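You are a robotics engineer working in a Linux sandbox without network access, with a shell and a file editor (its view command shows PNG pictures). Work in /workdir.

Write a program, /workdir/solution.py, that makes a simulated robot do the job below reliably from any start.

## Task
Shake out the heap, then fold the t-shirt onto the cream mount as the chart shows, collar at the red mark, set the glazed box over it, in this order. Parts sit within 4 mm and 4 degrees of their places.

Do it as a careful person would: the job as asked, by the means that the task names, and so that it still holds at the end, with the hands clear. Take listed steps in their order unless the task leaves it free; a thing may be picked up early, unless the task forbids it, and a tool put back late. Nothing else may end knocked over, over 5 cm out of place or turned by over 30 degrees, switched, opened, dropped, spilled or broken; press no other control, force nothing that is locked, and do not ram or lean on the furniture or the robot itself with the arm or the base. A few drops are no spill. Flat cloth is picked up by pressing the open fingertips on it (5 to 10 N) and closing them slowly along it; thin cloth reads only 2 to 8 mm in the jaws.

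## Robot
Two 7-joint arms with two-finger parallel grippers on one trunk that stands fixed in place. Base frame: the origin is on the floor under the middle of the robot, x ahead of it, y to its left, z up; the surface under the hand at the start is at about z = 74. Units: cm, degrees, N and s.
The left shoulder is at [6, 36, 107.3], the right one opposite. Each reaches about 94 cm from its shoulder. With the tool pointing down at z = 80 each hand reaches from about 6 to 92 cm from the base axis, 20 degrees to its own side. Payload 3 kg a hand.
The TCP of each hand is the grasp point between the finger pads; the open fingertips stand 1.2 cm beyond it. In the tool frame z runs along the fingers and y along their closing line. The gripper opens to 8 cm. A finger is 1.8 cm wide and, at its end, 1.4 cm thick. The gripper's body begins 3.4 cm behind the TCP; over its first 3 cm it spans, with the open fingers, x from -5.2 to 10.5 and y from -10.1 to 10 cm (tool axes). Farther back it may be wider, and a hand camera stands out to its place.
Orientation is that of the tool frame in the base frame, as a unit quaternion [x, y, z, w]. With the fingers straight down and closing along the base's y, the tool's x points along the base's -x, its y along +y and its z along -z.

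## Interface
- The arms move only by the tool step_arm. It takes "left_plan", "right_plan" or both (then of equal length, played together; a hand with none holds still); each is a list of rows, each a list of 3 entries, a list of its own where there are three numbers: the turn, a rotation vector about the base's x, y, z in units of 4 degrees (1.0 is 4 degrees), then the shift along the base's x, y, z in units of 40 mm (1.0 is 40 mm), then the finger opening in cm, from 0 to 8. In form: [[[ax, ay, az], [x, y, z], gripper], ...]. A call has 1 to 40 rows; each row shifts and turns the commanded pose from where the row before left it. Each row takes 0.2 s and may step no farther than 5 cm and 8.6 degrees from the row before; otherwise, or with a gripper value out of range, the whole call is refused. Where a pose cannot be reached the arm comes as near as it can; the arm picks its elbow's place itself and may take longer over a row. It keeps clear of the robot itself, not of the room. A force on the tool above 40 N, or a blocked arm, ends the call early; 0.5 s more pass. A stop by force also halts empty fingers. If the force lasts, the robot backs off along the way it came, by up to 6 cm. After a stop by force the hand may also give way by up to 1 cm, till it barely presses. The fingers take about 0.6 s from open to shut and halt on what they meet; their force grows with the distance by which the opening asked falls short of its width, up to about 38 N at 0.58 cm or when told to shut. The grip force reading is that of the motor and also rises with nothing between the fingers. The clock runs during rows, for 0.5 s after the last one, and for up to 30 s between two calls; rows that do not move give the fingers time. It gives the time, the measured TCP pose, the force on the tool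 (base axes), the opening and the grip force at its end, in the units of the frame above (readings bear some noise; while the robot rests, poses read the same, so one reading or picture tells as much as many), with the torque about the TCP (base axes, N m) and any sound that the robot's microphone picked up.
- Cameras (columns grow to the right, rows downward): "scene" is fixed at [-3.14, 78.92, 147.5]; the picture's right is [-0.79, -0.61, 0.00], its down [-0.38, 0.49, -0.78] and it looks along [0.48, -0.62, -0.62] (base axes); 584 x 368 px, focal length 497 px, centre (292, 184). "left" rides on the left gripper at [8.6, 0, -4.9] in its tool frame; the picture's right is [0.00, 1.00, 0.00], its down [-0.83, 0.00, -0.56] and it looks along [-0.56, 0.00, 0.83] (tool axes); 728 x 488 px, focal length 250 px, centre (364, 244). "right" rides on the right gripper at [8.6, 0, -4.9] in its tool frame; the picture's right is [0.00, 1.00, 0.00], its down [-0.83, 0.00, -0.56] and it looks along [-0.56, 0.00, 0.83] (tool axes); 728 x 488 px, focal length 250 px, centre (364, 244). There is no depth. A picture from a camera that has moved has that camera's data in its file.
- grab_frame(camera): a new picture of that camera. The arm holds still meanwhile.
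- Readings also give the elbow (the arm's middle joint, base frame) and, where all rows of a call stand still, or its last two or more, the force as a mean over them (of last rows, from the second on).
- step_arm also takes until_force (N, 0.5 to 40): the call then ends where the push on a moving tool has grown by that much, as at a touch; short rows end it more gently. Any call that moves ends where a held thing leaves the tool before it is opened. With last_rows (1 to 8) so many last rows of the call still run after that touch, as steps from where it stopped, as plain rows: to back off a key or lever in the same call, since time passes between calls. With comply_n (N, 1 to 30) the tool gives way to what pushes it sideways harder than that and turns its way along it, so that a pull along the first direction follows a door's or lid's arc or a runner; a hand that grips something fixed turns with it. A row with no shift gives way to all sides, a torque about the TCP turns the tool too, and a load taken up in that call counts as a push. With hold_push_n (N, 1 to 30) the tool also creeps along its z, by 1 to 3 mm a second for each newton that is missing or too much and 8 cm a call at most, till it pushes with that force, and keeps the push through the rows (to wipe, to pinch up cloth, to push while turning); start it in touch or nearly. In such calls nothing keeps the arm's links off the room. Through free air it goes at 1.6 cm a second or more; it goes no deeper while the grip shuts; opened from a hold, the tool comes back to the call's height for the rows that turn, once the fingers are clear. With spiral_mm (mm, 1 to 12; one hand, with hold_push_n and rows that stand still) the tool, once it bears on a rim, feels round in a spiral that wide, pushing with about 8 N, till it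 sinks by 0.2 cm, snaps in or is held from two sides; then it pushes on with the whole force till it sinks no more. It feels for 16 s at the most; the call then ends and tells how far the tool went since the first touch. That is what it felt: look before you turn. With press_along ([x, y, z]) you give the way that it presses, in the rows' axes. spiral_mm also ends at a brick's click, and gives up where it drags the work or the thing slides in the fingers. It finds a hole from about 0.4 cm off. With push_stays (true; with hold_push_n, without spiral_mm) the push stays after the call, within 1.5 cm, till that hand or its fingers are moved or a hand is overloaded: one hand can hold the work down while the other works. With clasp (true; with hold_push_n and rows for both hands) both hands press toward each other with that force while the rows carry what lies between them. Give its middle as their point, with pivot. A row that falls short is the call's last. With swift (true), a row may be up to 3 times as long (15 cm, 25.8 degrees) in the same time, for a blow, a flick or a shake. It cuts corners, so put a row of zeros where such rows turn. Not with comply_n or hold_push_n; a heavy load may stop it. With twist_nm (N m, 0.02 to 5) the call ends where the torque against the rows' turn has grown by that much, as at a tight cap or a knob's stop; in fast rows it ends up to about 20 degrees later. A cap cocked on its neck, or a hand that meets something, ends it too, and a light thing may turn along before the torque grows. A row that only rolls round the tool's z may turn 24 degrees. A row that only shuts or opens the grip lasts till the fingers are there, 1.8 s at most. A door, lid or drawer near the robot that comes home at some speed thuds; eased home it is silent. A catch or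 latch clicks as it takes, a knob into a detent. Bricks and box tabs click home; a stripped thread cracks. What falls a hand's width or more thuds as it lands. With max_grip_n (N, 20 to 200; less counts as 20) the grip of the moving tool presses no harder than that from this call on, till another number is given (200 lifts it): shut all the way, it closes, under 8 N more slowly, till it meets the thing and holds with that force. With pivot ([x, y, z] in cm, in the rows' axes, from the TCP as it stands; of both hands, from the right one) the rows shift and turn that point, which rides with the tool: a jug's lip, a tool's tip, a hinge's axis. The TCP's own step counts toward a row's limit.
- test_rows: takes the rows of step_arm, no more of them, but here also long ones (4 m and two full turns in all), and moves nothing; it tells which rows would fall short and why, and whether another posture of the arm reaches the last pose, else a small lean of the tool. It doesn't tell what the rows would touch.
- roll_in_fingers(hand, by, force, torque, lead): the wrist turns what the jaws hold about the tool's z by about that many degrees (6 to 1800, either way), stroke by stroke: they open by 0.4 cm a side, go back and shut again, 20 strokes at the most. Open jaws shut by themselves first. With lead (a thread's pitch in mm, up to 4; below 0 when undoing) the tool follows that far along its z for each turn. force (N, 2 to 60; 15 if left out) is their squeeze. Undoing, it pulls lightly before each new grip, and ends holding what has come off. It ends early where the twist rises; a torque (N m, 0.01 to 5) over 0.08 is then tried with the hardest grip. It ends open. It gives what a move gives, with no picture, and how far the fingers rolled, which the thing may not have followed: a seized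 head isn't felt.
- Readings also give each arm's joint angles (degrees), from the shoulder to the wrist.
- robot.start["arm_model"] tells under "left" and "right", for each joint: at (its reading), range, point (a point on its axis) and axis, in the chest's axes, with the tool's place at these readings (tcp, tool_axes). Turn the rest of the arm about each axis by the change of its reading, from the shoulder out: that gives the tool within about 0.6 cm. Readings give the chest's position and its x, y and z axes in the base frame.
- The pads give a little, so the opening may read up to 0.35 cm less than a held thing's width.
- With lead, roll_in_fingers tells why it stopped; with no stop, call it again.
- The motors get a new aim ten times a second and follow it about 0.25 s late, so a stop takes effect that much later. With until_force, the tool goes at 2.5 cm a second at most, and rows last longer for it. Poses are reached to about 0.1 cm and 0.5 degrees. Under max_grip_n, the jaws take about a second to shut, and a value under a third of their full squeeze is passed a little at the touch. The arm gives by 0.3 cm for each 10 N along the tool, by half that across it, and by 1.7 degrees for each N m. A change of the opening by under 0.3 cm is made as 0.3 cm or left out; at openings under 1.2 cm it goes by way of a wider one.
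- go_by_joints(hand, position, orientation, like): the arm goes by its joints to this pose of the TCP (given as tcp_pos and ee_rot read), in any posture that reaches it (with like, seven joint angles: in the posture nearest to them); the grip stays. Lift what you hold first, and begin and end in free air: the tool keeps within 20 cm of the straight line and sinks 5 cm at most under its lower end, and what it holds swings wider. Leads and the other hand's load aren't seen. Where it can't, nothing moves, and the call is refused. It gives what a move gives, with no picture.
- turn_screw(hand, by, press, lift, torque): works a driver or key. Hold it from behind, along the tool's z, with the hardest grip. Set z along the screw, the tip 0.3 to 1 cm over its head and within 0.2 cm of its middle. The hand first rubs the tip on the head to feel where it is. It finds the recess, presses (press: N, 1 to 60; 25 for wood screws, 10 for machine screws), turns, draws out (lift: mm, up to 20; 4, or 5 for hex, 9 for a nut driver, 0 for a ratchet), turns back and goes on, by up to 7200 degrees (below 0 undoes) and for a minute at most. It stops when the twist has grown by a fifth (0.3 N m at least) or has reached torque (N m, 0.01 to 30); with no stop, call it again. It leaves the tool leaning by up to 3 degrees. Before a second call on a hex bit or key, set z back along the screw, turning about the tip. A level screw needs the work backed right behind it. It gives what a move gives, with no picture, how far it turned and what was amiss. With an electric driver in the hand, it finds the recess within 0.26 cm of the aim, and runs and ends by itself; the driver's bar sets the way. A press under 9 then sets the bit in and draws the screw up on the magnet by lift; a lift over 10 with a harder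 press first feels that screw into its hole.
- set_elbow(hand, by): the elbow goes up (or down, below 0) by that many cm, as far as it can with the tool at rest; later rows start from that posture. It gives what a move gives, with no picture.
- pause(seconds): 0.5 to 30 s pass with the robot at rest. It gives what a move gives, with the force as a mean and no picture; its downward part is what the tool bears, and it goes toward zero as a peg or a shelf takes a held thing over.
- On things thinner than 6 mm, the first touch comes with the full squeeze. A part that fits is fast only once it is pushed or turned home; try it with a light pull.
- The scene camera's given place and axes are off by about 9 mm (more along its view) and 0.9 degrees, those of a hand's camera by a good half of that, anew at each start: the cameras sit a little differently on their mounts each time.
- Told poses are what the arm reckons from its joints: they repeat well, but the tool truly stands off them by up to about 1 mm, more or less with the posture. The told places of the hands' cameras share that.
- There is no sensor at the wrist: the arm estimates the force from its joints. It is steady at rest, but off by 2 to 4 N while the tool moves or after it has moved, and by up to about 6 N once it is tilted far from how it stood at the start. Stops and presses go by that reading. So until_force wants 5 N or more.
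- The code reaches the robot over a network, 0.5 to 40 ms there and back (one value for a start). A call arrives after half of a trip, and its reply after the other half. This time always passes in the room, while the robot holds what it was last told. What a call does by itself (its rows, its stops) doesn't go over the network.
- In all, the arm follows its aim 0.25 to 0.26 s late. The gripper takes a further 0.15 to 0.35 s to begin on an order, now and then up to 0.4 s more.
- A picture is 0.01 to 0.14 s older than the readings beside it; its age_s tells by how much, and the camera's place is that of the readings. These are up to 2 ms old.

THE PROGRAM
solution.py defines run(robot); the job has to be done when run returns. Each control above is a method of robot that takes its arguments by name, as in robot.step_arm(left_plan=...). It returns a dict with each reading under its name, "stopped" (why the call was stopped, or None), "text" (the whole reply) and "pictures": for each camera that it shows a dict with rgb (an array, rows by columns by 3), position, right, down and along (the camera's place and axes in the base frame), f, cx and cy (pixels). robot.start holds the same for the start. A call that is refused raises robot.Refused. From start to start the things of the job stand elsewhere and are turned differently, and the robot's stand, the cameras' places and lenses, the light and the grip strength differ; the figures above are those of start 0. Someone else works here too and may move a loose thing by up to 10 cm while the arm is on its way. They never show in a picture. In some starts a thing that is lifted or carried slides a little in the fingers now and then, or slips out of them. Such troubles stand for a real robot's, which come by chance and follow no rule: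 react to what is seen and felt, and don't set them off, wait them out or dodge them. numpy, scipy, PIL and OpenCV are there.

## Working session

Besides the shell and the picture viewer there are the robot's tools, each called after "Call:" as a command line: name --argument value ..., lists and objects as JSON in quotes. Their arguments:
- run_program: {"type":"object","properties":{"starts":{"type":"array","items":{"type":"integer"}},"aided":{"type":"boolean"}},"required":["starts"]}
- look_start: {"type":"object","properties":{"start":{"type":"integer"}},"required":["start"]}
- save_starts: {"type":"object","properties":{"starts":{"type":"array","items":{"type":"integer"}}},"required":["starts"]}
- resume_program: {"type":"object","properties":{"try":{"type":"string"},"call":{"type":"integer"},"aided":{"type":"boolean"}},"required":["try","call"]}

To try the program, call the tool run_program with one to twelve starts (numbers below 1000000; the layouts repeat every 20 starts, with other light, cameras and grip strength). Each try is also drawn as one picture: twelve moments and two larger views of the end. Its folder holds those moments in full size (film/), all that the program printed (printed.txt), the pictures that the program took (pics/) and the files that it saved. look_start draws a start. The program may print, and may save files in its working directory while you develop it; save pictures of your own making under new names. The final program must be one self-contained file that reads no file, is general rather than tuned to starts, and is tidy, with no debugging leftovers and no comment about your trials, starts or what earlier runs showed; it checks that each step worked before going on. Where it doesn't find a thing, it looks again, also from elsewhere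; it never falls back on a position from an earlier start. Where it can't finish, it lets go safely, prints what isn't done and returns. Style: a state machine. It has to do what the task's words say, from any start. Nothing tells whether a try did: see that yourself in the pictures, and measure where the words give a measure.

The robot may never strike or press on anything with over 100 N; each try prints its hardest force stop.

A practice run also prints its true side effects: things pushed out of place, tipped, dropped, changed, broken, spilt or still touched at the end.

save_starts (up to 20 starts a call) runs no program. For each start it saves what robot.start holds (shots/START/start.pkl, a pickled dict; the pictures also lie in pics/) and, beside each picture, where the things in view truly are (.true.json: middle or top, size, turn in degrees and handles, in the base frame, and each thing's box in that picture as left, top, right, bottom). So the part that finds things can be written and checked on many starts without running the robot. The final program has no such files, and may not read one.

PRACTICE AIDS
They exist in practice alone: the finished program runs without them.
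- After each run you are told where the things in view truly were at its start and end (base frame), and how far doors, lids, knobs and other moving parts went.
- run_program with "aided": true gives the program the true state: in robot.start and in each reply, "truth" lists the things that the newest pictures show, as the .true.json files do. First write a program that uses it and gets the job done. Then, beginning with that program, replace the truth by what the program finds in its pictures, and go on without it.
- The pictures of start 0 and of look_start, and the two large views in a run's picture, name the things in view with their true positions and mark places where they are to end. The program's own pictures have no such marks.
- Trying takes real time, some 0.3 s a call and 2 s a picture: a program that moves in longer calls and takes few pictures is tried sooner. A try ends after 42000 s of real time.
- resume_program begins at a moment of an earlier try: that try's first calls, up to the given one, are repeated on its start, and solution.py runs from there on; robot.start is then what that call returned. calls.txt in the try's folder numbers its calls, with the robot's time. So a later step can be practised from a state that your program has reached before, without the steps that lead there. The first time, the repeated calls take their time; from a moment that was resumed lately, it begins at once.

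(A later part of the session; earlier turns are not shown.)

```bash
cd /workdir; cat src/g_box.py src/h_run.py dev/hooks.py dev/exp_c.py dev/exp_dry.py dev/lg.py dev/mk.sh
```

```text
    # ---- the box

    def grip_wall(self, hand, box, facing, pitch=0.0):
        """Takes the rim in the middle of the wall that faces this way; returns the box as last seen."""
        arms = self.arms

        def grip(seen, lift, lean):
            normal = wrap(seen.yaw, 90, facing)
            depth = np.abs(seen.axes @ heading(normal)) @ seen.size / 2 - BOX_WALL / 2
            return pose(seen.centre + depth * heading(normal), seen.z + grip_height(pitch) + lift, normal - 90, lean)

        box = fit_rect(self.look(hand, grip(box, 5, 28), gap=4), box, sides=2)
        if not box:
            raise Trouble("the box is no longer where it was seen")
        arms.line({hand: grip(box, 3, pitch)}).still([hand]).play()
        arms.line({hand: grip(box, 0, pitch)}, step=0.7).still([hand]).still([hand], gap=0).play()
        if abs(arms.read(hand, "finger_gap") - BOX_WALL) > 0.4:
            raise Trouble("the rim is not between the fingers")
        return box

    def slide_box(self, hand, box, route):
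        """Slides the gripped box through (centre, turn from its first yaw) waypoints, tipped a little so it can't jam."""
        start, arm = self.arms.pose[hand], self.arms.pose[hand][:2] - box.centre
        here, tip = np.append(box.centre, 0.0), np.array([0, 0, 0.75, 0, 0, 2.0])
        self.arms.line({hand: start + tip}, step=0.4)
        for centre, turn in route:
            there = np.append(centre, turn)
            rows = math.ceil(max(norm((there - here)[:2]) / 2.5, abs(there[2] - here[2]) / 7, 0.5))
            for x, y, angle in np.linspace(here, there, rows + 1)[1:]:
                xy = [x, y] + norm(arm) * heading(angle_of(arm) + angle)
                self.arms.row({hand: pose(xy, start[2], start[3] + angle, start[4]) + tip})
            here = there
        self.arms.still([hand]).line({hand: self.arms.pose[hand] - 0.85 * tip}, step=0.4).play()
        if self.arms.read(hand, "finger_gap") < 0.6:
            raise Trouble("the box slipped from the fingers")
        self.box = replace(box, centre=here[:2], yaw=box.yaw + here[2])

    def leave_box(self, hand):
        self.arms.still([hand], gap=3.5).shift([hand], z=5, step=2.5).play()

    def park_box(self):
        """Slides the box into the far right corner, long wall to the robot: that frees the table for the shirt."""
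        corner = np.array([self.back - BOX_SIZE[1] / 2 - 2, self.bay[1]])
        box, view = self.find("right", find_box, self.box.centre, 38, "box")
        self.box, askew = box, wrap(90 - box.yaw, 180)
        if box.centre[0] > corner[0] - 2.5 and box.centre[1] < corner[1] + 5:
            view = self.look("right", camera_over((self.front + 22, self.middle - 5), TABLE + 42, pitch=10))
            self.far = free_depth(view, self.front, self.right + 3, self.middle + 28)
            return self.sort_out
        if box.centre[0] > self.bay[0] + 4 or (norm(box.centre - self.bay) < 3 and abs(askew) < 10):
            box = self.grip_wall("right", box, 180)
            askew = wrap(askew, 90)
            self.slide_box("right", box, [((box.centre[0], corner[1]), askew), (corner, askew)])
        else:
            facing = wrap(box.yaw, 90, 100)
            box = self.grip_wall("right", box, facing)
            turn = wrap(askew, 180, 135 - facing)
            clear, square = (box.centre[0], min(box.centre[1], self.bay[1] + 3)), max(0, 90 - facing)
            route = [(clear, 0), (clear, square), (self.bay, square), (self.bay, turn)]
            self.slide_box("right", box, route + [(corner, turn)] if facing + turn > 135 else route)
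        self.leave_box("right")
        return self.park_box

    def fetch_box(self):
        """Slides the box out of its corner to where the left hand can take its long wall."""
        box, _ = self.find("right", find_box, self.box.centre, 38, "box")
        self.box = box
        if box.centre[0] > self.front + 26 and box.centre[1] < self.bay[1] + 12:
            facing = wrap(box.yaw, 90, 180 if box.centre[0] > self.bay[0] + 4 else 110)
            box = self.grip_wall("right", box, facing)
            turn = 90 - facing
            route = [(self.bay, 0), (self.bay, turn), (self.bay + [-11, 3], turn), (self.bay + [-12, 14], turn)]
            self.slide_box("right", box, route)
            self.leave_box("right")
        return self.set_box

    def tilted(self, foot, z, yaw, angle):
        """The left hand's pose when the box stands on its right lower edge, whose middle is at foot."""
        rim = [0, BOX_SIZE[1] - BOX_WALL / 2, BOX_HEIGHT + grip_height(CARRY_PITCH)]
        offset = (about(UP, yaw) * about([1, 0, 0], angle)).apply(rim)
        return {"left": pose(foot + offset[:2], z + offset[2], yaw, CARRY_PITCH, angle)}

    def set_box(self):
        """The rim gives too little hold to carry the box level: it is tipped up, carried hanging and tipped down."""
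        arms, steep = self.arms, 70
        self.travel({"right": pose((self.front + 20, self.right - 18), TABLE + 32, 20)}).play()
        mount = self.mount = self.find("left", find_mount, self.mount.centre, 31, "mount")[0]
        self.box, _ = self.find("left", find_box, self.box.centre, 38, "box")
        box = self.grip_wall("left", self.box, wrap(self.box.yaw, 180) + 90, CARRY_PITCH)
        yaw = wrap(mount.yaw, 180)
        across = heading(yaw + 90)
        beside = mount.centre - 27 * across - 3 * heading(yaw)
        self.slide_box("left", box, [(beside, wrap(yaw - box.yaw, 180))])
        foot, seat = beside - across * BOX_SIZE[1] / 2, mount.centre - across * BOX_SIZE[1] / 2
        for angle in (1.5, 4, 8, *range(13, steep, 6), steep):
            arms.row(self.tilted(foot, TABLE - 0.15 * min(1, angle / 8), yaw, angle))
        arms.play()
        arms.line(self.tilted(foot, BACK_TOP + 1, yaw, steep), step=0.7)
        arms.line(self.tilted(seat + 0.3 * across, BACK_TOP + 1, yaw, steep), step=2.0).play()
        for angle in (*range(steep, 10, -4), 8, 6):
            height, inward = np.interp(angle, [25, 58, steep], [-0.2, 0, 0.7]), np.interp(angle, [10, 30], [0, 0.3])
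            arms.row(self.tilted(seat + inward * across, BACK_TOP + height, yaw, angle))
        arms.play()
        self.seat_box(seat, yaw)
        return self.check_box

    def seat_box(self, seat, yaw):
        """Stirs the slightly tipped box in a shrinking spiral, so that it drops round the mount, and lowers it."""
        arms = self.arms
        for share in np.linspace(0, 1, 20):
            arms.row(self.tilted(seat + (0.5 - 0.35 * share) * heading(-90 + 855 * share), BACK_TOP - 0.2, yaw, 6))
        for angle in (6, 4.5, 3, 2, 1, 0.4, 0.4):
            arms.row(self.tilted(seat, BACK_TOP - 0.2 * angle / 6, yaw, angle))
        arms.play()
        self.leave_box("left")
        self.box = Rect(seat + heading(yaw + 90) * BOX_SIZE[1] / 2, yaw, BOX_SIZE, BACK_TOP + BOX_HEIGHT)

    def check_box(self):
        views = [self.look("left", camera_over(self.box.centre + offset, self.box.z + 24)) for offset in ((-4, 8), (4, 0), (-4, -8))]
        self.box, heights = rim_heights(views, self.box)
        print("   seated?", self.box.centre.round(2), round(self.box.yaw, 2), heights.round(2))
        return None

    # ---- when a step has failed

    def release_all(self):
        """Puts down what the hands hold, over the table, and takes them up and apart."""
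        arms = self.arms
        arms.forget()
        holding = [hand for hand in HANDS if arms.gap[hand] == 0 and arms.read(hand, "finger_gap") > 0.08]
        if holding and not self.box_in_hand:
            drop = min(arms.pose[hand][2] for hand in holding) - MOUNT_TOP - 2.5
            if drop > 3:
                shift = self.front + 12 - np.mean([arms.pose[hand][0] for hand in holding])
                arms.shift([hand for hand in HANDS if arms.gap[hand] == 0], step=4.5, x=shift, z=-drop).send({})
        arms.still(HANDS, gap=3.5)
        arms.line({hand: moved(p, z=max(0.0, TABLE + 14 - p[2])) for hand, p in arms.pose.items()}, step=3)
        arms.line({hand: moved(p, y=SIDE[hand] * np.clip(self.middle * SIDE[hand] + 20 - p[1] * SIDE[hand], 0, 25))
                   for hand, p in arms.pose.items()}).send({})

    def recover(self, state):
        """The state from which to go on after this one has failed."""
        self.release_all()
        if state in (self.shake_out, self.spread, self.lay_by_hem, self.flip_hem):
            self.spreads += 1
            return self.sort_out
        if state == self.fold_hem:
            return self.fold_sides
        return state


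# ================================================================ development hooks
import os, re, time
START = int(re.search(r"start(\d+)", os.getcwd()).group(1)) if "start" in os.getcwd() else -1
T0 = time.time()
TRUTH = {}


def truth(name):
    return next((t for n, t in TRUTH.items() if name in n), None)


def say(job, *a):
    print("t=%.1f w=%d" % (job.arms.reading["time"], time.time() - T0), *a, flush=True)


def hands_line(arms, hands=HANDS):
    return " | ".join("%s %s F%s g%.2f/%.0f" % (h[0], np.round(arms.pose[h], 1).tolist(), arms.read(h, "contact_force"), arms.read(h, "finger_gap"), arms.read(h, "finger_force")) for h in HANDS if h in hands)


class Spy:
    def __init__(self, robot):
        self.robot, self.start, self.Refused, self.calls = robot, robot.start, robot.Refused, 0
        self.log = open("log.txt", "w")
        for t in robot.start.get("truth") or []:
            TRUTH[t["name"]] = t

    def __getattr__(self, name):
        def call(**kw):
            self.calls += 1
            r = getattr(self.robot, name)(**kw)
            for t in r.get("truth") or []:
                TRUTH[t["name"]] = t
            if name == "grab_frame":
                self.log.write("%d frame %s %s\n" % (self.calls, kw["camera"], [{k: v for k, v in t.items() if k in ("centre", "yaw", "tilt", "own_corners", "neck", "lies_open", "top_z", "corners")} for t in r.get("truth") or [] if "chart" not in t["name"] and "tray" not in t["name"] and "back" not in t["name"]]))
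            elif name == "test_rows":
                self.log.write("%d test %s\n" % (self.calls, r["text"][:300]))
            else:
                notes = [l for l in r["text"].split("\n") if not re.match(r"(time|left_|right_|chest)", l)]
                self.log.write("%d t=%.1f w=%d n=%d %s %s %s\n" % (self.calls, r["time"], time.time() - T0, len(kw.get("left_plan") or kw.get("right_plan") or []), [k for k in kw if "plan" not in k], " | ".join("%s %s F%s M%s g%.2f/%.0f J%s" % (h[0], r[h + "_tcp_pos"], r[h + "_contact_force"], r[h + "_moment"], r[h + "_finger_gap"], r[h + "_finger_force"], np.round(r[h + "_joint angles"]).astype(int).tolist()) for h in HANDS if h + "_plan" in kw), notes or ""))
            self.log.flush()
            return r
        return call


class Dev(Job):
    SLIDE = 0.5 if START % 3 == 2 else 1.0
    SPLAY = 25 if START % 4 == 1 else 0
    WIPE = 2.5

    def note(self, what, shape=None, *a):
        f = lambda v: "(%.1f %.1f y%.1f s%.1fx%.1f)" % (*v.centre, v.yaw, *v.size) if isinstance(v, Rect) else str(np.round(v, 1).tolist())
        if shape is None:
            self.robot.grab_frame(camera="scene"); self.view("left")
            return
        say(self, " ", what, "#%d A%.0f star%.0f" % (self.robot.calls, shape.area, shape.star), *map(f, a))

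    def lies_flat(self, shape):
        frame, short, misfit = fit_shirt(shape, {})
        self.note("flat?", shape, frame, short, misfit, shape.extent(frame, 1, 15, 34))
        return super().lies_flat(shape)

    def check_hold(self, hands):
        for h in hands: self.view(h)
        if self.arms.pose[hands[0]][2] > 100: self.robot.grab_frame(camera="scene")
        super().check_hold(hands)


def run(robot):
    job = Dev(Spy(robot))
    state, troubles = job.survey, 0
    if os.environ.get("FLAT"): job.tail = 0
    while state:
        if os.environ.get("FLAT") == "2" and state == job.sort_out and not job.lifts: state, job.folds, job.shirt_y, job.lifts = job.fold_sides, {}, job.middle, 1
        name = state.__name__
        job.robot.log.write("STATE %s\n" % name)
        try:
            state = state()
            if name not in ("sort_out", "park_box", "survey"): say(job, name, "#%d" % job.robot.calls)
        except Trouble as e:
            say(job, "TROUBLE", name, "#%d" % job.robot.calls, str(e)[:110])
            job.robot.log.write("TROUBLE %s %s\n" % (e, hands_line(job.arms)))
            troubles += 1
            if troubles > 4 or "box" in name and "no longer" not in str(e):
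                job.view("left"); job.view("right")
                return
            try:
                state = job.recover(state)
            except Trouble as e:
                say(job, "no recovery", e)
                return
        if job.lifts > 9 or time.time() - T0 > 7500 and state and state.__name__ in ("shake_out", "spread", "lay_by_hem"):
            say(job, "out of time")
            return


HALF = [(0, 0), (12.3, 0), (12.3, 9), (11.8, 18.5), (14.4, 16.8), (19.2, 22.6), (12.3, 29), (4.2, 33), (0, 32)]
OUT = np.array(HALF + [(-u, v) for u, v in HALF[-2:0:-1]], float)[:, ::-1]


class Fake(Shape):
    def __init__(self, poly):
        m = np.zeros(FINE.points.shape[:2], np.uint8)
        cv2.fillPoly(m, [np.round((np.array(poly) - FINE.origin) / FINE.cell).astype(np.int32)[:, ::-1]], 1)
        self.mask, self.z, self.star, self.whole = m > 0, 74.4, 0, True
        self.area, self.points, self.outline = m.sum() * 0.04, FINE.points[m > 0], FINE.outline(m > 0)
        self.centre = self.points.mean(0)

    def matches(self, view, point):
        return True


STAR = [0]
def star_area(view, far):
    return STAR[0]


class Dev(Job):
    SLIDE, SPLAY, WIPE = 1.0, 25 if START % 2 else 0, 2.5

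    def note(self, *a): pass
    def check_hold(self, hands): pass
    def view(self, hand):
        return super().view(hand) if self.real else None

    def see_shirt(self, height=0.4):
        self.look("right", camera_over((self.front + 15, self.middle), TABLE + 38), **self.rest("left"))
        return Fake(self.polys.pop(0))

    def choose(self, options, then=None):
        n = self.robot.calls
        b = super().choose(options, then)
        print("   chose after", self.robot.calls - n, {h: np.round(v.pose()[[0, 1, 3, 4]]).astype(int).tolist() for h, v in b.items()})
        return b


def run(robot):
    job = Dev(Spy(robot)); job.real = True
    state = job.survey
    for _ in range(12):
        try:
            state = state()
        except Trouble as e:
            say(job, "TROUBLE", state.__name__, e)
            if "no longer" not in str(e): return
        if state == job.sort_out: break
    a, hc, m = job.arms, truth("shirt")["centre"], np.array(truth("cream")["centre"])
    say(job, "far", round(job.far - job.front, 1), "front", job.front, "box", job.box.centre.round(1))
    job.travel({"left": pose(hc, 90, 0), **job.rest("right")}, gap=6).line({"left": pose(hc, 77.5, 0)}, step=4).still(["left"], gap=0)
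    a.line({"left": pose(hc, 108, 0)}).line({"left": pose(m[:2] + (0, 5), 108, 0)}).line({"left": pose((min(m[0] + 28, 72), m[1] + 8), 105, 0)}).line({"left": pose((min(m[0] + 28, 72), m[1] + 8), 87, 0)}).still(["left"], gap=6)
    a.line({"left": pose(m[:2] + (10, 0), 108, 0)}).play()
    job.real = False
    o = np.array([job.front, job.middle]); hemx = np.clip(job.far - job.front - 34.5, 1.5, 4.5) - 2.5
    flat = OUT + o + (hemx, 0)
    clip = lambda lo, hi: np.c_[flat[:, 0], np.clip(flat[:, 1] - o[1], lo, hi) + o[1]]
    F = job.far - job.front
    steps = [("shake_out", [o + [(14, -19), (20, -19), (22, 0), (17, 9), (12, 0)]], 90),
             ("spread", [o + [(14, -19), (20, -19), (22, 0), (17, 17), (12, 0)]], 90),
             ("spread", [o + [(F - 6, -17), (F - 6, 17), (F - 27, 10), (F - 22, -6)]], 180),
             ("spread", [o + [(F - 6, -17), (F - 6, 17), (F - 22, 6), (F - 27, -10)]], 180),
             ("lay_by_hem", [o + [(9, -14), (2, 9), (25, 17), (30, -7)], o + [(4, 11), (4, -13), (25, -5), (25, 9)]], 1),
             ("lay_by_hem", None, 0),
             ("fold_sides", [flat], 0), ("fold_sides", [clip(-30, 7.5)], 0), ("fold_sides", [clip(-7.5, 7.5)], 0), ("fold_hem", None, 0),
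             ("turn_over", [o + [(10, -7.5), (10, 7.5), (28, 7.5), (28, -7.5)]], 0)]
    for name, polys, arg in steps:
        job.robot.log.write("STATE %s\n" % name)
        try:
            job.polys = polys
            if polys and name in ("shake_out", "spread", "lay_by_hem"):
                job.shape = job.see_shirt(); job.tail = arg; job.hem = job.shape.hem(); job.folds = {}
            STAR[0] = 9 * (arg == 1)
            nxt = getattr(job, name)()
            if nxt == job.flip_hem: nxt()
            say(job, name)
        except Trouble as e:
            say(job, "TROUBLE", name, "#%d" % job.robot.calls, str(e)[:150])
            job.release_all()
    job.real = True
    state = job.fetch_box
    for _ in range(8):
        try:
            state = state()
        except Trouble as e:
            say(job, "TROUBLE", state.__name__, e)
            if "no longer" not in str(e): return
        if not state: break
import sys,re
run,lo,hi=sys.argv[1],int(sys.argv[2]),int(sys.argv[3]); W=int(sys.argv[4]) if len(sys.argv)>4 else 330
n=0
for l in open(f'/workdir/runs/{run}/log.txt'):
    m=re.match(r'(\d+) ',l)
    if m: n=int(m.group(1))
    if lo<=n<=hi and ' frame ' not in l:
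        l=re.sub(r' M\[[^\]]*\]','',l); l=re.sub(r'(\d\.\d)\d+',r'\1',l).replace(', ',',').replace(" w="," w")
        print(l.strip()[:W])
#!/bin/bash
cd /workdir; cat src/*.py dev/hooks.py dev/$1 > solution.py; python3 -m pyflakes solution.py 2>/dev/null; python3 -c "import ast;ast.parse(open('solution.py').read())"; date
```

View /workdir/start0/pics/000_scene.png

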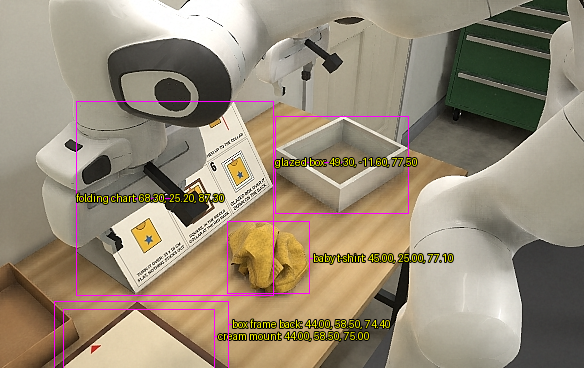

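```bash
cd /workdir; for s in 60 62 67 68 73 76; do echo == $s; cat runs/012_start$s/printed.txt | cut -c1-200; done
```

```text
== 60
t=45.0 w=140 far 35.8 front 23.0 box [ 71.6 -19.6]
   chose after 1 {'left': [40, 8, 0, 0]}
t=71.7 w=460 shake_out
   chose after 1 {'left': [40, 16, 0, 0], 'right': [40, -19, 0, 0]}
t=88.2 w=504 spread
   chose after 1 {'left': [33, 8, -90, 0], 'right': [51, -16, 0, 0]}
t=104.6 w=543 spread
   chose after 1 {'left': [51, 16, 0, 0], 'right': [33, -8, 90, 0]}
t=121.7 w=580 spread
   chose after 2 {'left': [27, 8, -73, 0], 'right': [33, -12, 107, 0]}
t=151.6 w=654 lay_by_hem
t=151.6 w=657 TROUBLE lay_by_hem #80 the hands can't get at the cloth
   chose after 1 {'left': [45, 18, 0, 0], 'right': [24, 12, 0, 0]}
t=168.2 w=700 TROUBLE fold_sides #89 a hand did not reach its place
t=172.2 w=708 TROUBLE fold_sides #91 the shirt does not lie as it should
t=175.3 w=716 TROUBLE fold_sides #93 the shirt does not lie as it should
Traceback (most recent call last):
  File "solution.py", line 1220, in run
    nxt = getattr(job, name)()
  File "solution.py", line 882, in fold_hem
    arms, shape, frame = self.arms, self.shape, self.frame
                                                ^^^^^^^^^^
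AttributeError: 'Dev' object has no attribute 'frame'
== 62
t=46.1 w=150 far 35.2 front 28.5 box [ 76.  -14.5]
   chose after 1 {'left': [45, 8, 0, 0]}
t=74.7 w=515 shake_out
   chose after 1 {'left': [45, 16, 0, 0], 'right': [48, -18, 45, 0]}
t=91.3 w=548 spread
   chose after 1 {'left': [38, 8, -90, 0], 'right': [56, -16, 0, 0]}
t=107.0 w=582 spread
   chose after 1 {'left': [56, 16, 0, 0], 'right': [38, -8, 90, 0]}
t=123.2 w=619 spread
   chose after 1 {'left': [32, 8, -74, 0], 'right': [38, -12, 106, 0]}
t=149.3 w=684 lay_by_hem
   chose after 1 {'left': [33, 9, -90, 0], 'right': [33, -11, 90, 0]}
t=169.2 w=732 TROUBLE lay_by_hem #84 a hand did not reach its place
   chose after 1 {'left': [50, 18, 0, 0], 'right': [30, 12, 0, 0]}
t=185.0 w=772 fold_sides
   chose after 2 {'left': [50, -18, 0, 0], 'right': [30, -12, 0, 0]}
t=198.8 w=807 fold_sides
t=200.9 w=812 fold_sides
t=200.9 w=819 TROUBLE fold_hem #104 the hands can't get at the cloth
   chose after 1 {'left': [39, 0, -90, 0]}
t=223.2 w=870 turn_over
   seated? [49.11 63.61] 0.44 [81.81 81.8  81.84 81.82]
== 67
t=47.1 w=149 far 33.2 front 23.0 box [ 71.  -19.6]
   chose after 1 {'left': [40, 8, 0, 0]}
t=77.7 w=528 shake_out
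   chose after 1 {'left': [40, 16, 0, 0], 'right': [40, -19, 0, 0]}
t=94.0 w=564 spread
   chose after 1 {'left': [30, 8, -90, 0], 'right': [49, -16, 0, 0]}
t=111.4 w=607 spread
   chose after 1 {'left': [49, 16, 0, 0], 'right': [30, -8, 90, 0]}
t=129.5 w=651 spread
t=131.4 w=659 TROUBLE lay_by_hem #69 the hands can't get at the cloth
   chose after 2 {'left': [27, 9, -98, 0], 'right': [34, -13, 132, 0]}
t=152.2 w=712 TROUBLE lay_by_hem #79 a hand did not reach its place
t=154.3 w=731 TROUBLE fold_sides #87 the hands can't get at the cloth
t=156.2 w=735 TROUBLE fold_sides #89 the shirt does not lie as it should
t=158.8 w=742 TROUBLE fold_sides #91 the shirt does not lie as it should
Traceback (most recent call last):
  File "solution.py", line 1220, in run
    nxt = getattr(job, name)()
  File "solution.py", line 882, in fold_hem
    arms, shape, frame = self.arms, self.shape, self.frame
                                                ^^^^^^^^^^
AttributeError: 'Dev' object has no attribute 'frame'
== 68
t=50.4 w=156 far 37.2 front 33.0 box [81.6 -9.5]
   chose after 1 {'left': [50, 12, 0, 0]}
t=78.0 w=484 shake_out
   chose after 1 {'left': [50, 20, 0, 0], 'right': [50, -15, 0, 0]}
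t=94.6 w=523 spread
   chose after 1 {'left': [44, 12, -90, 0], 'right': [63, -13, 0, 0]}
t=110.8 w=564 spread
   chose after 1 {'left': [63, 20, 0, 0], 'right': [44, -5, 90, 0]}
t=128.2 w=610 spread
t=130.0 w=619 TROUBLE lay_by_hem #69 the hands can't get at the cloth
t=132.2 w=627 TROUBLE lay_by_hem #72 the hands can't get at the cloth
   chose after 1 {'left': [56, 21, 0, 0], 'right': [35, 15, 0, 0]}
t=146.9 w=663 TROUBLE fold_sides #81 stopped in row 1 (left hand): the arm was blocked (arm near the other arm); the commanded pose is now the measured one
t=151.0 w=672 TROUBLE fold_sides #83 the shirt does not lie as it should
t=153.8 w=678 TROUBLE fold_sides #85 the shirt does not lie as it should
Traceback (most recent call last):
  File "solution.py", line 1220, in run
    nxt = getattr(job, name)()
  File "solution.py", line 882, in fold_hem
    arms, shape, frame = self.arms, self.shape, self.frame
                                                ^^^^^^^^^^
AttributeError: 'Dev' object has no attribute 'frame'
== 73
t=41.0 w=134 far 37.2 front 33.5 box [ 81.8 -20.1]
   chose after 1 {'left': [51, 8, 0, 0]}
t=71.0 w=530 shake_out
   chose after 1 {'left': [51, 16, 0, 0], 'right': [50, -19, 0, 0]}
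t=89.3 w=565 spread
   chose after 1 {'left': [45, 8, -90, 0], 'right': [63, -16, 0, 0]}
t=105.4 w=605 spread
   chose after 1 {'left': [63, 16, 0, 0], 'right': [45, -8, 90, 0]}
t=121.7 w=639 spread
   chose after 1 {'left': [36, 8, -98, 0], 'right': [43, -13, 132, 0]}
t=148.7 w=704 lay_by_hem
   chose after 1 {'left': [38, 10, -115, 0], 'right': [38, -12, 115, 0]}
t=153.6 w=718 TROUBLE lay_by_hem #72 stopped in row 7 (left hand): the force on the tool passed its limit at 57 N (the readings are from after the stop); the commanded pose is now the mea
   chose after 1 {'left': [56, 18, 0, 0], 'right': [35, 12, 0, 0]}
t=169.6 w=753 TROUBLE fold_sides #80 stopped in row 8 (left hand): the arm was blocked (arm near the other arm); the commanded pose is now the measured one
t=173.0 w=763 TROUBLE fold_sides #82 the shirt does not lie as it should
t=176.2 w=771 TROUBLE fold_sides #84 the shirt does not lie as it should
Traceback (most recent call last):
  File "solution.py", line 1220, in run
    nxt = getattr(job, name)()
  File "solution.py", line 882, in fold_hem
    arms, shape, frame = self.arms, self.shape, self.frame
                                                ^^^^^^^^^^
AttributeError: 'Dev' object has no attribute 'frame'
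== 76
t=19.7 w=51 TROUBLE survey the right camera's views do not agree
```

```bash
cd /workdir; python3 dev/lg.py 012_start62 78 110 300
```

```text
78 t=152.0 w689 n=11 ['swift'] l [33.3,9.4,76.0] F[0.9,1.2,0.3] g3.6/0 J[50,20,-5,157,4,2,-48] | r [33.3,-11.5,75.9] F[-0.2,-1.2,0.2] g3.6/0 J[48,19,-4,159,8,1,-53] ["left joints allow a turn about the tool's z of: [210.0,-210.0]","right joints allow a turn about the tool's z of: [220.0,-210.0]"]
79 t=154.3 w695 n=9 ['hold_push_n'] l [35.2,9.5,75.2] F[-0.9,3.6,3.8] g0.0/32 J[47,22,-3,154,3,3,-49] | r [35.2,-11.5,75.2] F[0.2,-1.3,0.7] g0.0/30 J[45,21,-3,156,7,2,-55] ["left joints allow a turn about the tool's z of: [210.0,-210.0]","right joints allow a turn about the tool's z of: [220.0,-210.
80 t=157.6 w705 n=14 ['swift'] l [58.2,10.7,114.9] F[-0.1,0.6,-0.1] g0.0/31 J[38,3,-13,103,1,74,-65] | r [58.2,-10.8,114.9] F[0.4,-0.1,0.9] g0.0/30 J[39,3,-14,103,1,74,-65] ["left joints allow a turn about the tool's z of: [140.0,-180.0]","right joints allow a turn about the tool's z of: [180.0,-140
81 t=160.3 w712 n=11 [] l [40.0,10.9,84.4] F[0.0,0.2,0.7] g0.0/31 J[46,6,-9,152,3,21,-55] | r [39.9,-10.8,84.4] F[-0.5,-0.2,0.0] g0.0/31 J[48,6,-11,152,3,21,-55] ["left joints allow a turn about the tool's z of: [160.0,-180.0]","right joints allow a turn about the tool's z of: [180.0,-160.0]"]
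82 t=161.7 w715 n=4 [] l [29.9,10.9,75.9] F[0.8,1.4,0.2] g0.0/31 J[50,18,-1,162,13,0,-53] | r [29.9,-10.9,75.9] F[-0.6,-0.7,0.5] g0.0/31 J[49,18,0,162,12,1,-53] ["left joints allow a turn about the tool's z of: [210.0,-220.0]","right joints allow a turn about the tool's z of: [220.0,-210.0]"]
83 t=168.1 w729 n=9 ['swift'] l [27.5,21.2,86.9] F[-0.5,0.3,-0.1] g2.6/0 J[-21,-72,84,174,82,74,-105] | r [27.6,-21.9,86.8] F[-0.2,0.1,0.1] g2.6/0 J[-23,-93,90,174,90,94,-108] ['left hand out of reach,approached as far as the arm can: row 9 (row 9: joint 4 at its end (1 is at the shoulder); short by
84 t=169.2 w732 n=1 [] l [27.5,21.5,86.9] F[0.0,0.5,-0.5] g2.6/0 J[-22,-88,89,174,88,89,-106] | r [27.6,-22.1,86.8] F[0.1,-0.9,-0.3] g2.6/0 J[-24,-94,90,174,90,94,-108] ['left hand out of reach,approached as far as the arm can: row 1 (row 1: joint 4 at its end (1 is at the shoulder); short by 1.4 cm
85 t=170.8 w735 n=3 [] l [27.4,21.5,88.0] F[-0.3,-0.1,-0.2] g3.5/0 J[-22,-88,85,174,85,89,-106] | r [27.6,-22.1,88.0] F[0.5,-1.0,0.0] g3.5/0 J[-24,-92,86,174,86,93,-108] ["left joints allow a turn about the tool's z of: [100.0,-220.0]","right joints allow a turn about the tool's z of: [220.0,-100.0]
STATE fold_sides
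86 t=172.2 w739 n=7 ['swift'] l [33.9,27.8,92.4] F[-0.4,0.7,-0.4] g8.0/0 J[-46,-81,74,167,73,84,-98] | r [32.9,-16.7,91.9] F[-0.2,-0.8,0.2] g8.0/0 J[-37,-82,80,157,72,88,-83] ['left hand out of reach,approached as far as the arm can: row 2 (row 2: the arm would meet the other arm; short by 1.9 cm an
87 test every row is in reach
88 t=175.9 w749 n=8 ['swift'] l [50.1,17.8,84.0] F[0.1,2.1,-1.2] g3.5/0 J[-24,19,43,141,-26,27,40] | r [29.8,11.7,83.9] F[-0.4,-0.3,0.5] g3.5/0 J[-43,-69,102,123,77,69,18] ["left joints allow a turn about the tool's z of: [280.0,-50.0]","right joints allow a turn about the tool's z of: [30.0,-260.0]
89 t=177.0 w752 n=3 [] l [50.1,17.8,76.0] F[-0.6,1.8,0.1] g3.5/0 J[-12,31,27,137,-41,18,51] | r [29.9,11.6,76.0] F[-0.3,-0.1,1.1] g3.5/0 J[-47,-74,111,121,85,64,17] ["left joints allow a turn about the tool's z of: [280.0,-70.0]","right joints allow a turn about the tool's z of: [100.0,-250.0]"]
90 t=179.3 w758 n=9 ['hold_push_n'] l [50.1,16.1,75.2] F[-4.2,5.5,8.2] g0.0/31 J[-9,33,26,135,-41,19,53] | r [29.9,9.8,75.2] F[-0.1,-1.5,5.0] g0.0/34 J[-47,-73,112,124,86,63,14] ["left joints allow a turn about the tool's z of: [280.0,-80.0]","right joints allow a turn about the tool's z of: [100.0,
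91 t=182.3 w765 n=10 [] l [50.1,-1.0,75.8] F[-0.4,1.3,-0.4] g0.0/30 J[-2,47,40,116,-52,35,73] | r [29.9,5.0,75.8] F[-0.6,-1.0,-0.9] g0.0/34 J[-44,-71,112,132,88,62,9] ["left joints allow a turn about the tool's z of: [290.0,-30.0]","right joints allow a turn about the tool's z of: [100.0,-220.0]"]
92 t=185.0 w772 n=9 ['swift'] l [50.1,8.3,86.8] F[0.4,1.6,0.0] g2.6/0 J[-32,32,62,132,-44,40,61] | r [29.9,-9.4,86.8] F[-0.5,-0.4,-0.3] g2.6/0 J[-28,-63,89,156,77,66,-2] ["left joints allow a turn about the tool's z of: [280.0,-80.0]","right joints allow a turn about the tool's z of: [120.0,-240.0]"
STATE fold_sides
93 t=187.0 w776 n=7 ['swift'] l [50.5,44.1,103.9] F[-0.1,1.1,-0.5] g8.0/0 J[-115,42,112,136,-42,69,22] | r [49.6,-0.1,104.3] F[-0.6,-1.0,-0.1] g8.0/0 J[-84,-49,96,96,51,104,5] ["left joints allow a turn about the tool's z of: [250.0,-120.0]","right joints allow a turn about the tool's z of: [120.0,-
94 test left hand would fall short: row 9 (row 9: the arm would meet the other arm; short by 3.7 cm and 0.0 degrees; another posture of the arm reaches the last pose)
95 test every row is in reach
96 t=189.9 w785 n=11 ['swift'] l [50.2,-17.9,83.9] F[-1.0,1.3,-1.0] g3.5/0 J[14,56,48,87,-47,59,75] | r [29.8,-11.6,83.9] F[-1.1,-0.5,-0.2] g3.6/0 J[-30,-61,94,160,85,62,-8] ["left joints allow a turn about the tool's z of: [290.0,-50.0]","right joints allow a turn about the tool's z of: [120.0,-200
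97 t=191.0 w788 n=3 [] l [50.2,-17.9,75.9] F[-0.3,0.8,-0.9] g3.5/0 J[18,63,42,84,-50,54,76] | r [29.9,-11.6,76.0] F[-0.5,-0.5,0.2] g3.6/0 J[-42,-63,112,155,99,57,-14] ["left joints allow a turn about the tool's z of: [290.0,-40.0]","right joints allow a turn about the tool's z of: [130.0,-200.0]"]
98 t=193.3 w794 n=9 ['hold_push_n'] l [50.1,-16.2,75.2] F[-1.8,-2.4,7.3] g0.0/33 J[16,62,41,88,-50,51,76] | r [29.9,-9.8,75.3] F[-1.0,-1.0,0.6] g0.0/33 J[-42,-64,113,152,99,57,-12] ["left joints allow a turn about the tool's z of: [290.0,-40.0]","right joints allow a turn about the tool's z of: [130
99 t=195.8 w800 n=10 [] l [50.2,1.2,76.1] F[-0.6,1.1,0.0] g0.0/33 J[-5,46,42,118,-54,38,73] | r [29.9,-5.1,76.3] F[-0.9,-1.3,0.1] g0.0/33 J[-42,-64,112,147,94,57,-5] ["left joints allow a turn about the tool's z of: [290.0,-80.0]","right joints allow a turn about the tool's z of: [120.0,-200.0]"]
100 t=198.8 w807 n=9 ['swift'] l [50.3,15.7,87.0] F[0.4,0.8,-0.3] g2.6/0 J[-39,23,62,138,-37,38,51] | r [29.9,-14.6,87.3] F[0.0,-0.1,0.5] g2.6/0 J[-26,-59,84,164,77,63,-8] ["left joints allow a turn about the tool's z of: [280.0,-80.0]","right joints allow a turn about the tool's z of: [130.0,-240.0
STATE fold_sides
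101 t=200.9 w812 n=6 ['swift'] l [50.5,44.0,104.0] F[-0.7,0.3,-0.3] g8.0/0 J[-118,38,114,137,-38,66,19] | r [49.6,-0.0,104.2] F[-0.7,-0.9,0.4] g8.0/0 J[-83,-47,98,97,50,101,7] ["left joints allow a turn about the tool's z of: [250.0,-120.0]","right joints allow a turn about the tool's z of: [120.0,-
STATE fold_hem
102 test left hand would fall short: row 6,7 (row 6: the arm would meet the robot's body; short by 5.9 cm and 14.0 degrees; no clear posture reaches the last pose from here; it does with the tool turned by [0.0,15.0,-2.0] degrees about the base axes)
103 test left hand would fall short: row 6,7,8,9,10,11,12 (row 6: the arm would meet the robot's body; short by 4.4 cm and 11.0 degrees; another posture of the arm reaches the last pose)
104 test left hand would fall short: row 5,6,7 (row 5: the arm would meet the robot's body; short by 1.9 cm and 4.0 degrees; another posture of the arm reaches the last pose)
105 t=203.1 w824 n=5 ['swift'] l [50.4,44.0,103.9] F[-0.8,0.7,0.3] g3.4/0 J[-118,38,114,137,-38,66,19] | r [49.5,-19.9,104.2] F[-0.4,-1.0,0.0] g3.4/0 J[-80,-42,83,118,39,95,-13] ["left joints allow a turn about the tool's z of: [250.0,-120.0]","right joints allow a turn about the tool's z of: [150.0
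STATE turn_over
106 t=204.9 w827 n=4 ['swift'] l [50.5,43.9,104.0] F[-0.3,0.5,0.3] g8.0/0 J[-118,38,114,137,-38,66,19] | r [49.7,0.0,104.3] F[-0.7,-1.4,0.5] g8.0/0 J[-84,-47,98,96,49,102,7] ["left joints allow a turn about the tool's z of: [250.0,-120.0]","right joints allow a turn about the tool's z of: [120.0,-23
107 test every row is in reach
108 t=207.5 w833 n=9 ['swift'] l [39.1,-0.0,84.8] F[-0.6,1.4,-0.2] g5.2/0 J[-17,29,61,138,-55,36,-2] | r [50.4,-44.0,103.9] F[-0.3,-1.0,-0.1] g5.2/0 J[-84,-39,67,136,39,67,-40] ["left joints allow a turn about the tool's z of: [210.0,-140.0]","right joints allow a turn about the tool's z of: [180.0,
109 t=208.6 w835 n=3 [] l [39.2,0.0,76.8] F[0.8,1.7,0.3] g5.2/0 J[-4,39,45,133,-70,31,8] ["left joints allow a turn about the tool's z of: [220.0,-210.0]"]
110 t=210.9 w841 n=9 ['hold_push_n'] l [41.9,0.0,75.8] F[-0.1,1.9,-0.3] g0.0/34 J[-4,42,43,129,-70,32,5] ["left joints allow a turn about the tool's z of: [210.0,-210.0]"]
```

```bash
cd /workdir; cat dev/kin.py; python3 - <<'E'
import pickle,glob
p=sorted(glob.glob('shots/*/start.pkl'))[0]
s=pickle.load(open(p,'rb'))
m=s['arm_model']
for h in ('left','right'):
    print(h)
    for k,v in m[h].items():
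        if isinstance(v,list) and isinstance(v[0],dict):
            for j in v: print('  ',j)
        else: print(k,v)
E
```

```text
"""Offline arm model and a mock robot for dry runs."""
import pickle, numpy as np
from scipy.spatial.transform import Rotation as Rot
S = pickle.load(open('/workdir/shots/0/start.pkl', 'rb'))
M = S['arm_model']; CH = np.array([0, 0, 107.3])

def fk(h, q):
    m = M[h]; R = np.eye(3); t = np.zeros(3); pts = []; axs = []
    for a, p, q0, qi in zip(m['axis'], m['point'], m['at'], q):
        a = np.array(a); p = np.array(p)
        pts.append(R @ p + t + CH); axs.append(R @ a)
        Ri = Rot.from_rotvec(a / np.linalg.norm(a) * np.radians(qi - q0)).as_matrix()
        t = R @ (p - Ri @ p) + t; R = R @ Ri
    return R @ np.array(m['tcp']) + t + CH, R @ np.array(m['tool_axes']).T, np.array(pts), np.array(axs)

def ik(h, p, R, q, iters=30):
    q = np.array(q, float); rng = np.array(M[h]['range'])
    for _ in range(iters):
        x, Rx, pts, axs = fk(h, q)
        e = np.r_[p - x, 20 * Rot.from_matrix(R @ Rx.T).as_rotvec()]
        if np.linalg.norm(e) < 0.02: break
        J = np.vstack([np.cross(axs, x - pts).T, 20 * axs.T])
        mid = rng.mean(1); half = (rng[:, 1] - rng[:, 0]) / 2
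        w = 1 - 0.97 * np.abs((q - mid) / half) ** 6
        Jw = J * w
        Jp = Jw.T @ np.linalg.inv(Jw @ Jw.T + 4 * np.eye(6))
        dq = w * (Jp @ e)
        g = -((q - mid) / half) ** 5 * 0.03; g[2] += -0.002 * np.radians(q[2])
        dq += g - w * (Jp @ (J @ g))
        q = np.clip(q + np.degrees(np.clip(dq, -0.2, 0.2)), rng[:, 0], rng[:, 1])
    x, Rx, pts, axs = fk(h, q)
    return q, np.linalg.norm(p - x), np.degrees(Rot.from_matrix(R @ Rx.T).magnitude()), pts


class Mock:
    """Kinematic stand-in: follows rows, reports IK misses; truth comes from a callback."""
    class Refused(Exception): pass
    def __init__(self, s, truth=None, picture=None, verbose=True):
        import json, copy
        self.start = pickle.load(open(f'/workdir/shots/{s % 20}/start.pkl', 'rb'))
        T = {}
        for c in ('scene', 'left', 'right'):
            for t in json.load(open(f'/workdir/shots/{s % 20}/pics/000_{c}.true.json'))['things']: T[t['name']] = t
        self.T = T; self.truth = truth; self.picture = picture; self.t = 0.0
        self.p = {h: np.array(self.start[h + '_tcp_pos']) for h in ('left', 'right')}
        self.r = {h: Rot.from_quat(self.start[h + '_ee_rot']) for h in self.p}
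        self.q = {h: np.array(self.start[h + '_joint angles']) for h in self.p}
        self.g = {h: 8.0 for h in self.p}; self.calls = 0
    def state(self):
        d = {'stopped': None, 'text': '', 'time': self.t, 'pictures': {}}
        for h in self.p:
            d.update({h + '_tcp_pos': self.p[h].round(2).tolist(), h + '_ee_rot': self.r[h].as_quat().tolist(), h + '_contact_force': [0, 0, 0], h + '_moment': [0, 0, 0],
                      h + '_finger_gap': max(self.g[h], 0.4), h + '_finger_force': 0, h + '_joint angles': self.q[h].round().tolist()})
        return d
    def step_arm(self, left_plan=None, right_plan=None, swift=False, **kw):
        plans = {h: p for h, p in (('left', left_plan), ('right', right_plan)) if p}
        assert plans and len({len(p) for p in plans.values()}) == 1
        assert not (swift and 'hold_push_n' in kw)
        n = len(next(iter(plans.values()))); assert 1 <= n <= 40; self.calls += 1
        for i in range(n):
            for h, p in plans.items():
                a, s, g = p[i]; k = 3 if swift else 1
                assert np.linalg.norm(a) * 4 <= 8.6 * k and np.linalg.norm(s) * 4 <= 5 * k and 0 <= g <= 8, (h, p[i])
                self.p[h] = self.p[h] + 4 * np.array(s); self.r[h] = Rot.from_rotvec(4 * np.array(a), degrees=True) * self.r[h]; self.g[h] = g
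                self.q[h], e, an, pts = ik(h, self.p[h], self.r[h].as_matrix(), self.q[h], 12)
                if e > 0.5 or an > 2: print('      IK miss', h, self.p[h].round(1), round(e, 1), round(an), self.q[h].round())
            self.t += 0.2
        self.t += 0.5
        return self.state()
    def pause(self, seconds):
        self.t += seconds; return self.state()
    def grab_frame(self, camera):
        return {'stopped': None, 'truth': self.truth(self) if self.truth else list(self.T.values()), 'pictures': {camera: self.picture(self, camera)} if self.picture else {}}
left
at [-25.72, -30.16, -0.41, 147.96, -0.31, 62.28, -25.99]
range [[-164.0, 164.0], [-99.0, 99.0], [-164.0, 164.0], [6.0, 174.0], [-164.0, 164.0], [-33.0, 179.0], [-209.0, 119.0]]
point [[6.0, 36.0, 0.0], [6.0, 36.0, 0.0], [-8.3, 29.11, 27.32], [-1.9, 32.26, 31.47], [32.08, 48.85, 20.85], [32.08, 48.85, 20.85], [39.97, 52.7, 10.14]]
axis [[0.0, 0.0, -1.0], [-0.434, 0.9009, 0.0], [0.4526, 0.218, -0.8647], [-0.4397, 0.8982, -0.0036], [-0.7952, -0.3874, 0.4665], [-0.4374, 0.8993, 0.0011], [0.0019, -0.0003, 1.0]]
slides [False, False, False, False, False, False, False]
tcp [39.95, 52.71, 0.14]
tool_axes [[-1.0, 0.0009, 0.0019], [0.0009, 1.0, 0.0003], [-0.0019, 0.0003, -1.0]]
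right
at [33.59, 13.95, 4.78, 107.18, -1.33, 58.92, 38.9]
range [[-164.0, 164.0], [-99.0, 99.0], [-164.0, 164.0], [6.0, 174.0], [-164.0, 164.0], [-33.0, 179.0], [-209.0, 119.0]]
point [[6.0, -36.0, 0.0], [6.0, -36.0, 0.0], [12.35, -31.78, 30.67], [18.61, -26.8, 28.69], [47.63, -3.61, 15.93], [47.63, -3.61, 15.93], [54.48, 1.92, 5.23]]
axis [[0.0, 0.0, 1.0], [-0.5532, 0.833, 0.0], [0.2009, 0.1334, 0.9705], [-0.6187, 0.7854, 0.0201], [0.6663, 0.5381, -0.5162], [-0.6282, 0.7781, 0.0002], [0.0, 0.0002, -1.0]]
slides [False, False, False, False, False, False, False]
tcp [54.48, 1.92, -4.77]
tool_axes [[-1.0, -0.0003, 0.0], [-0.0003, 1.0, 0.0002], [0.0, 0.0002, -1.0]]
```

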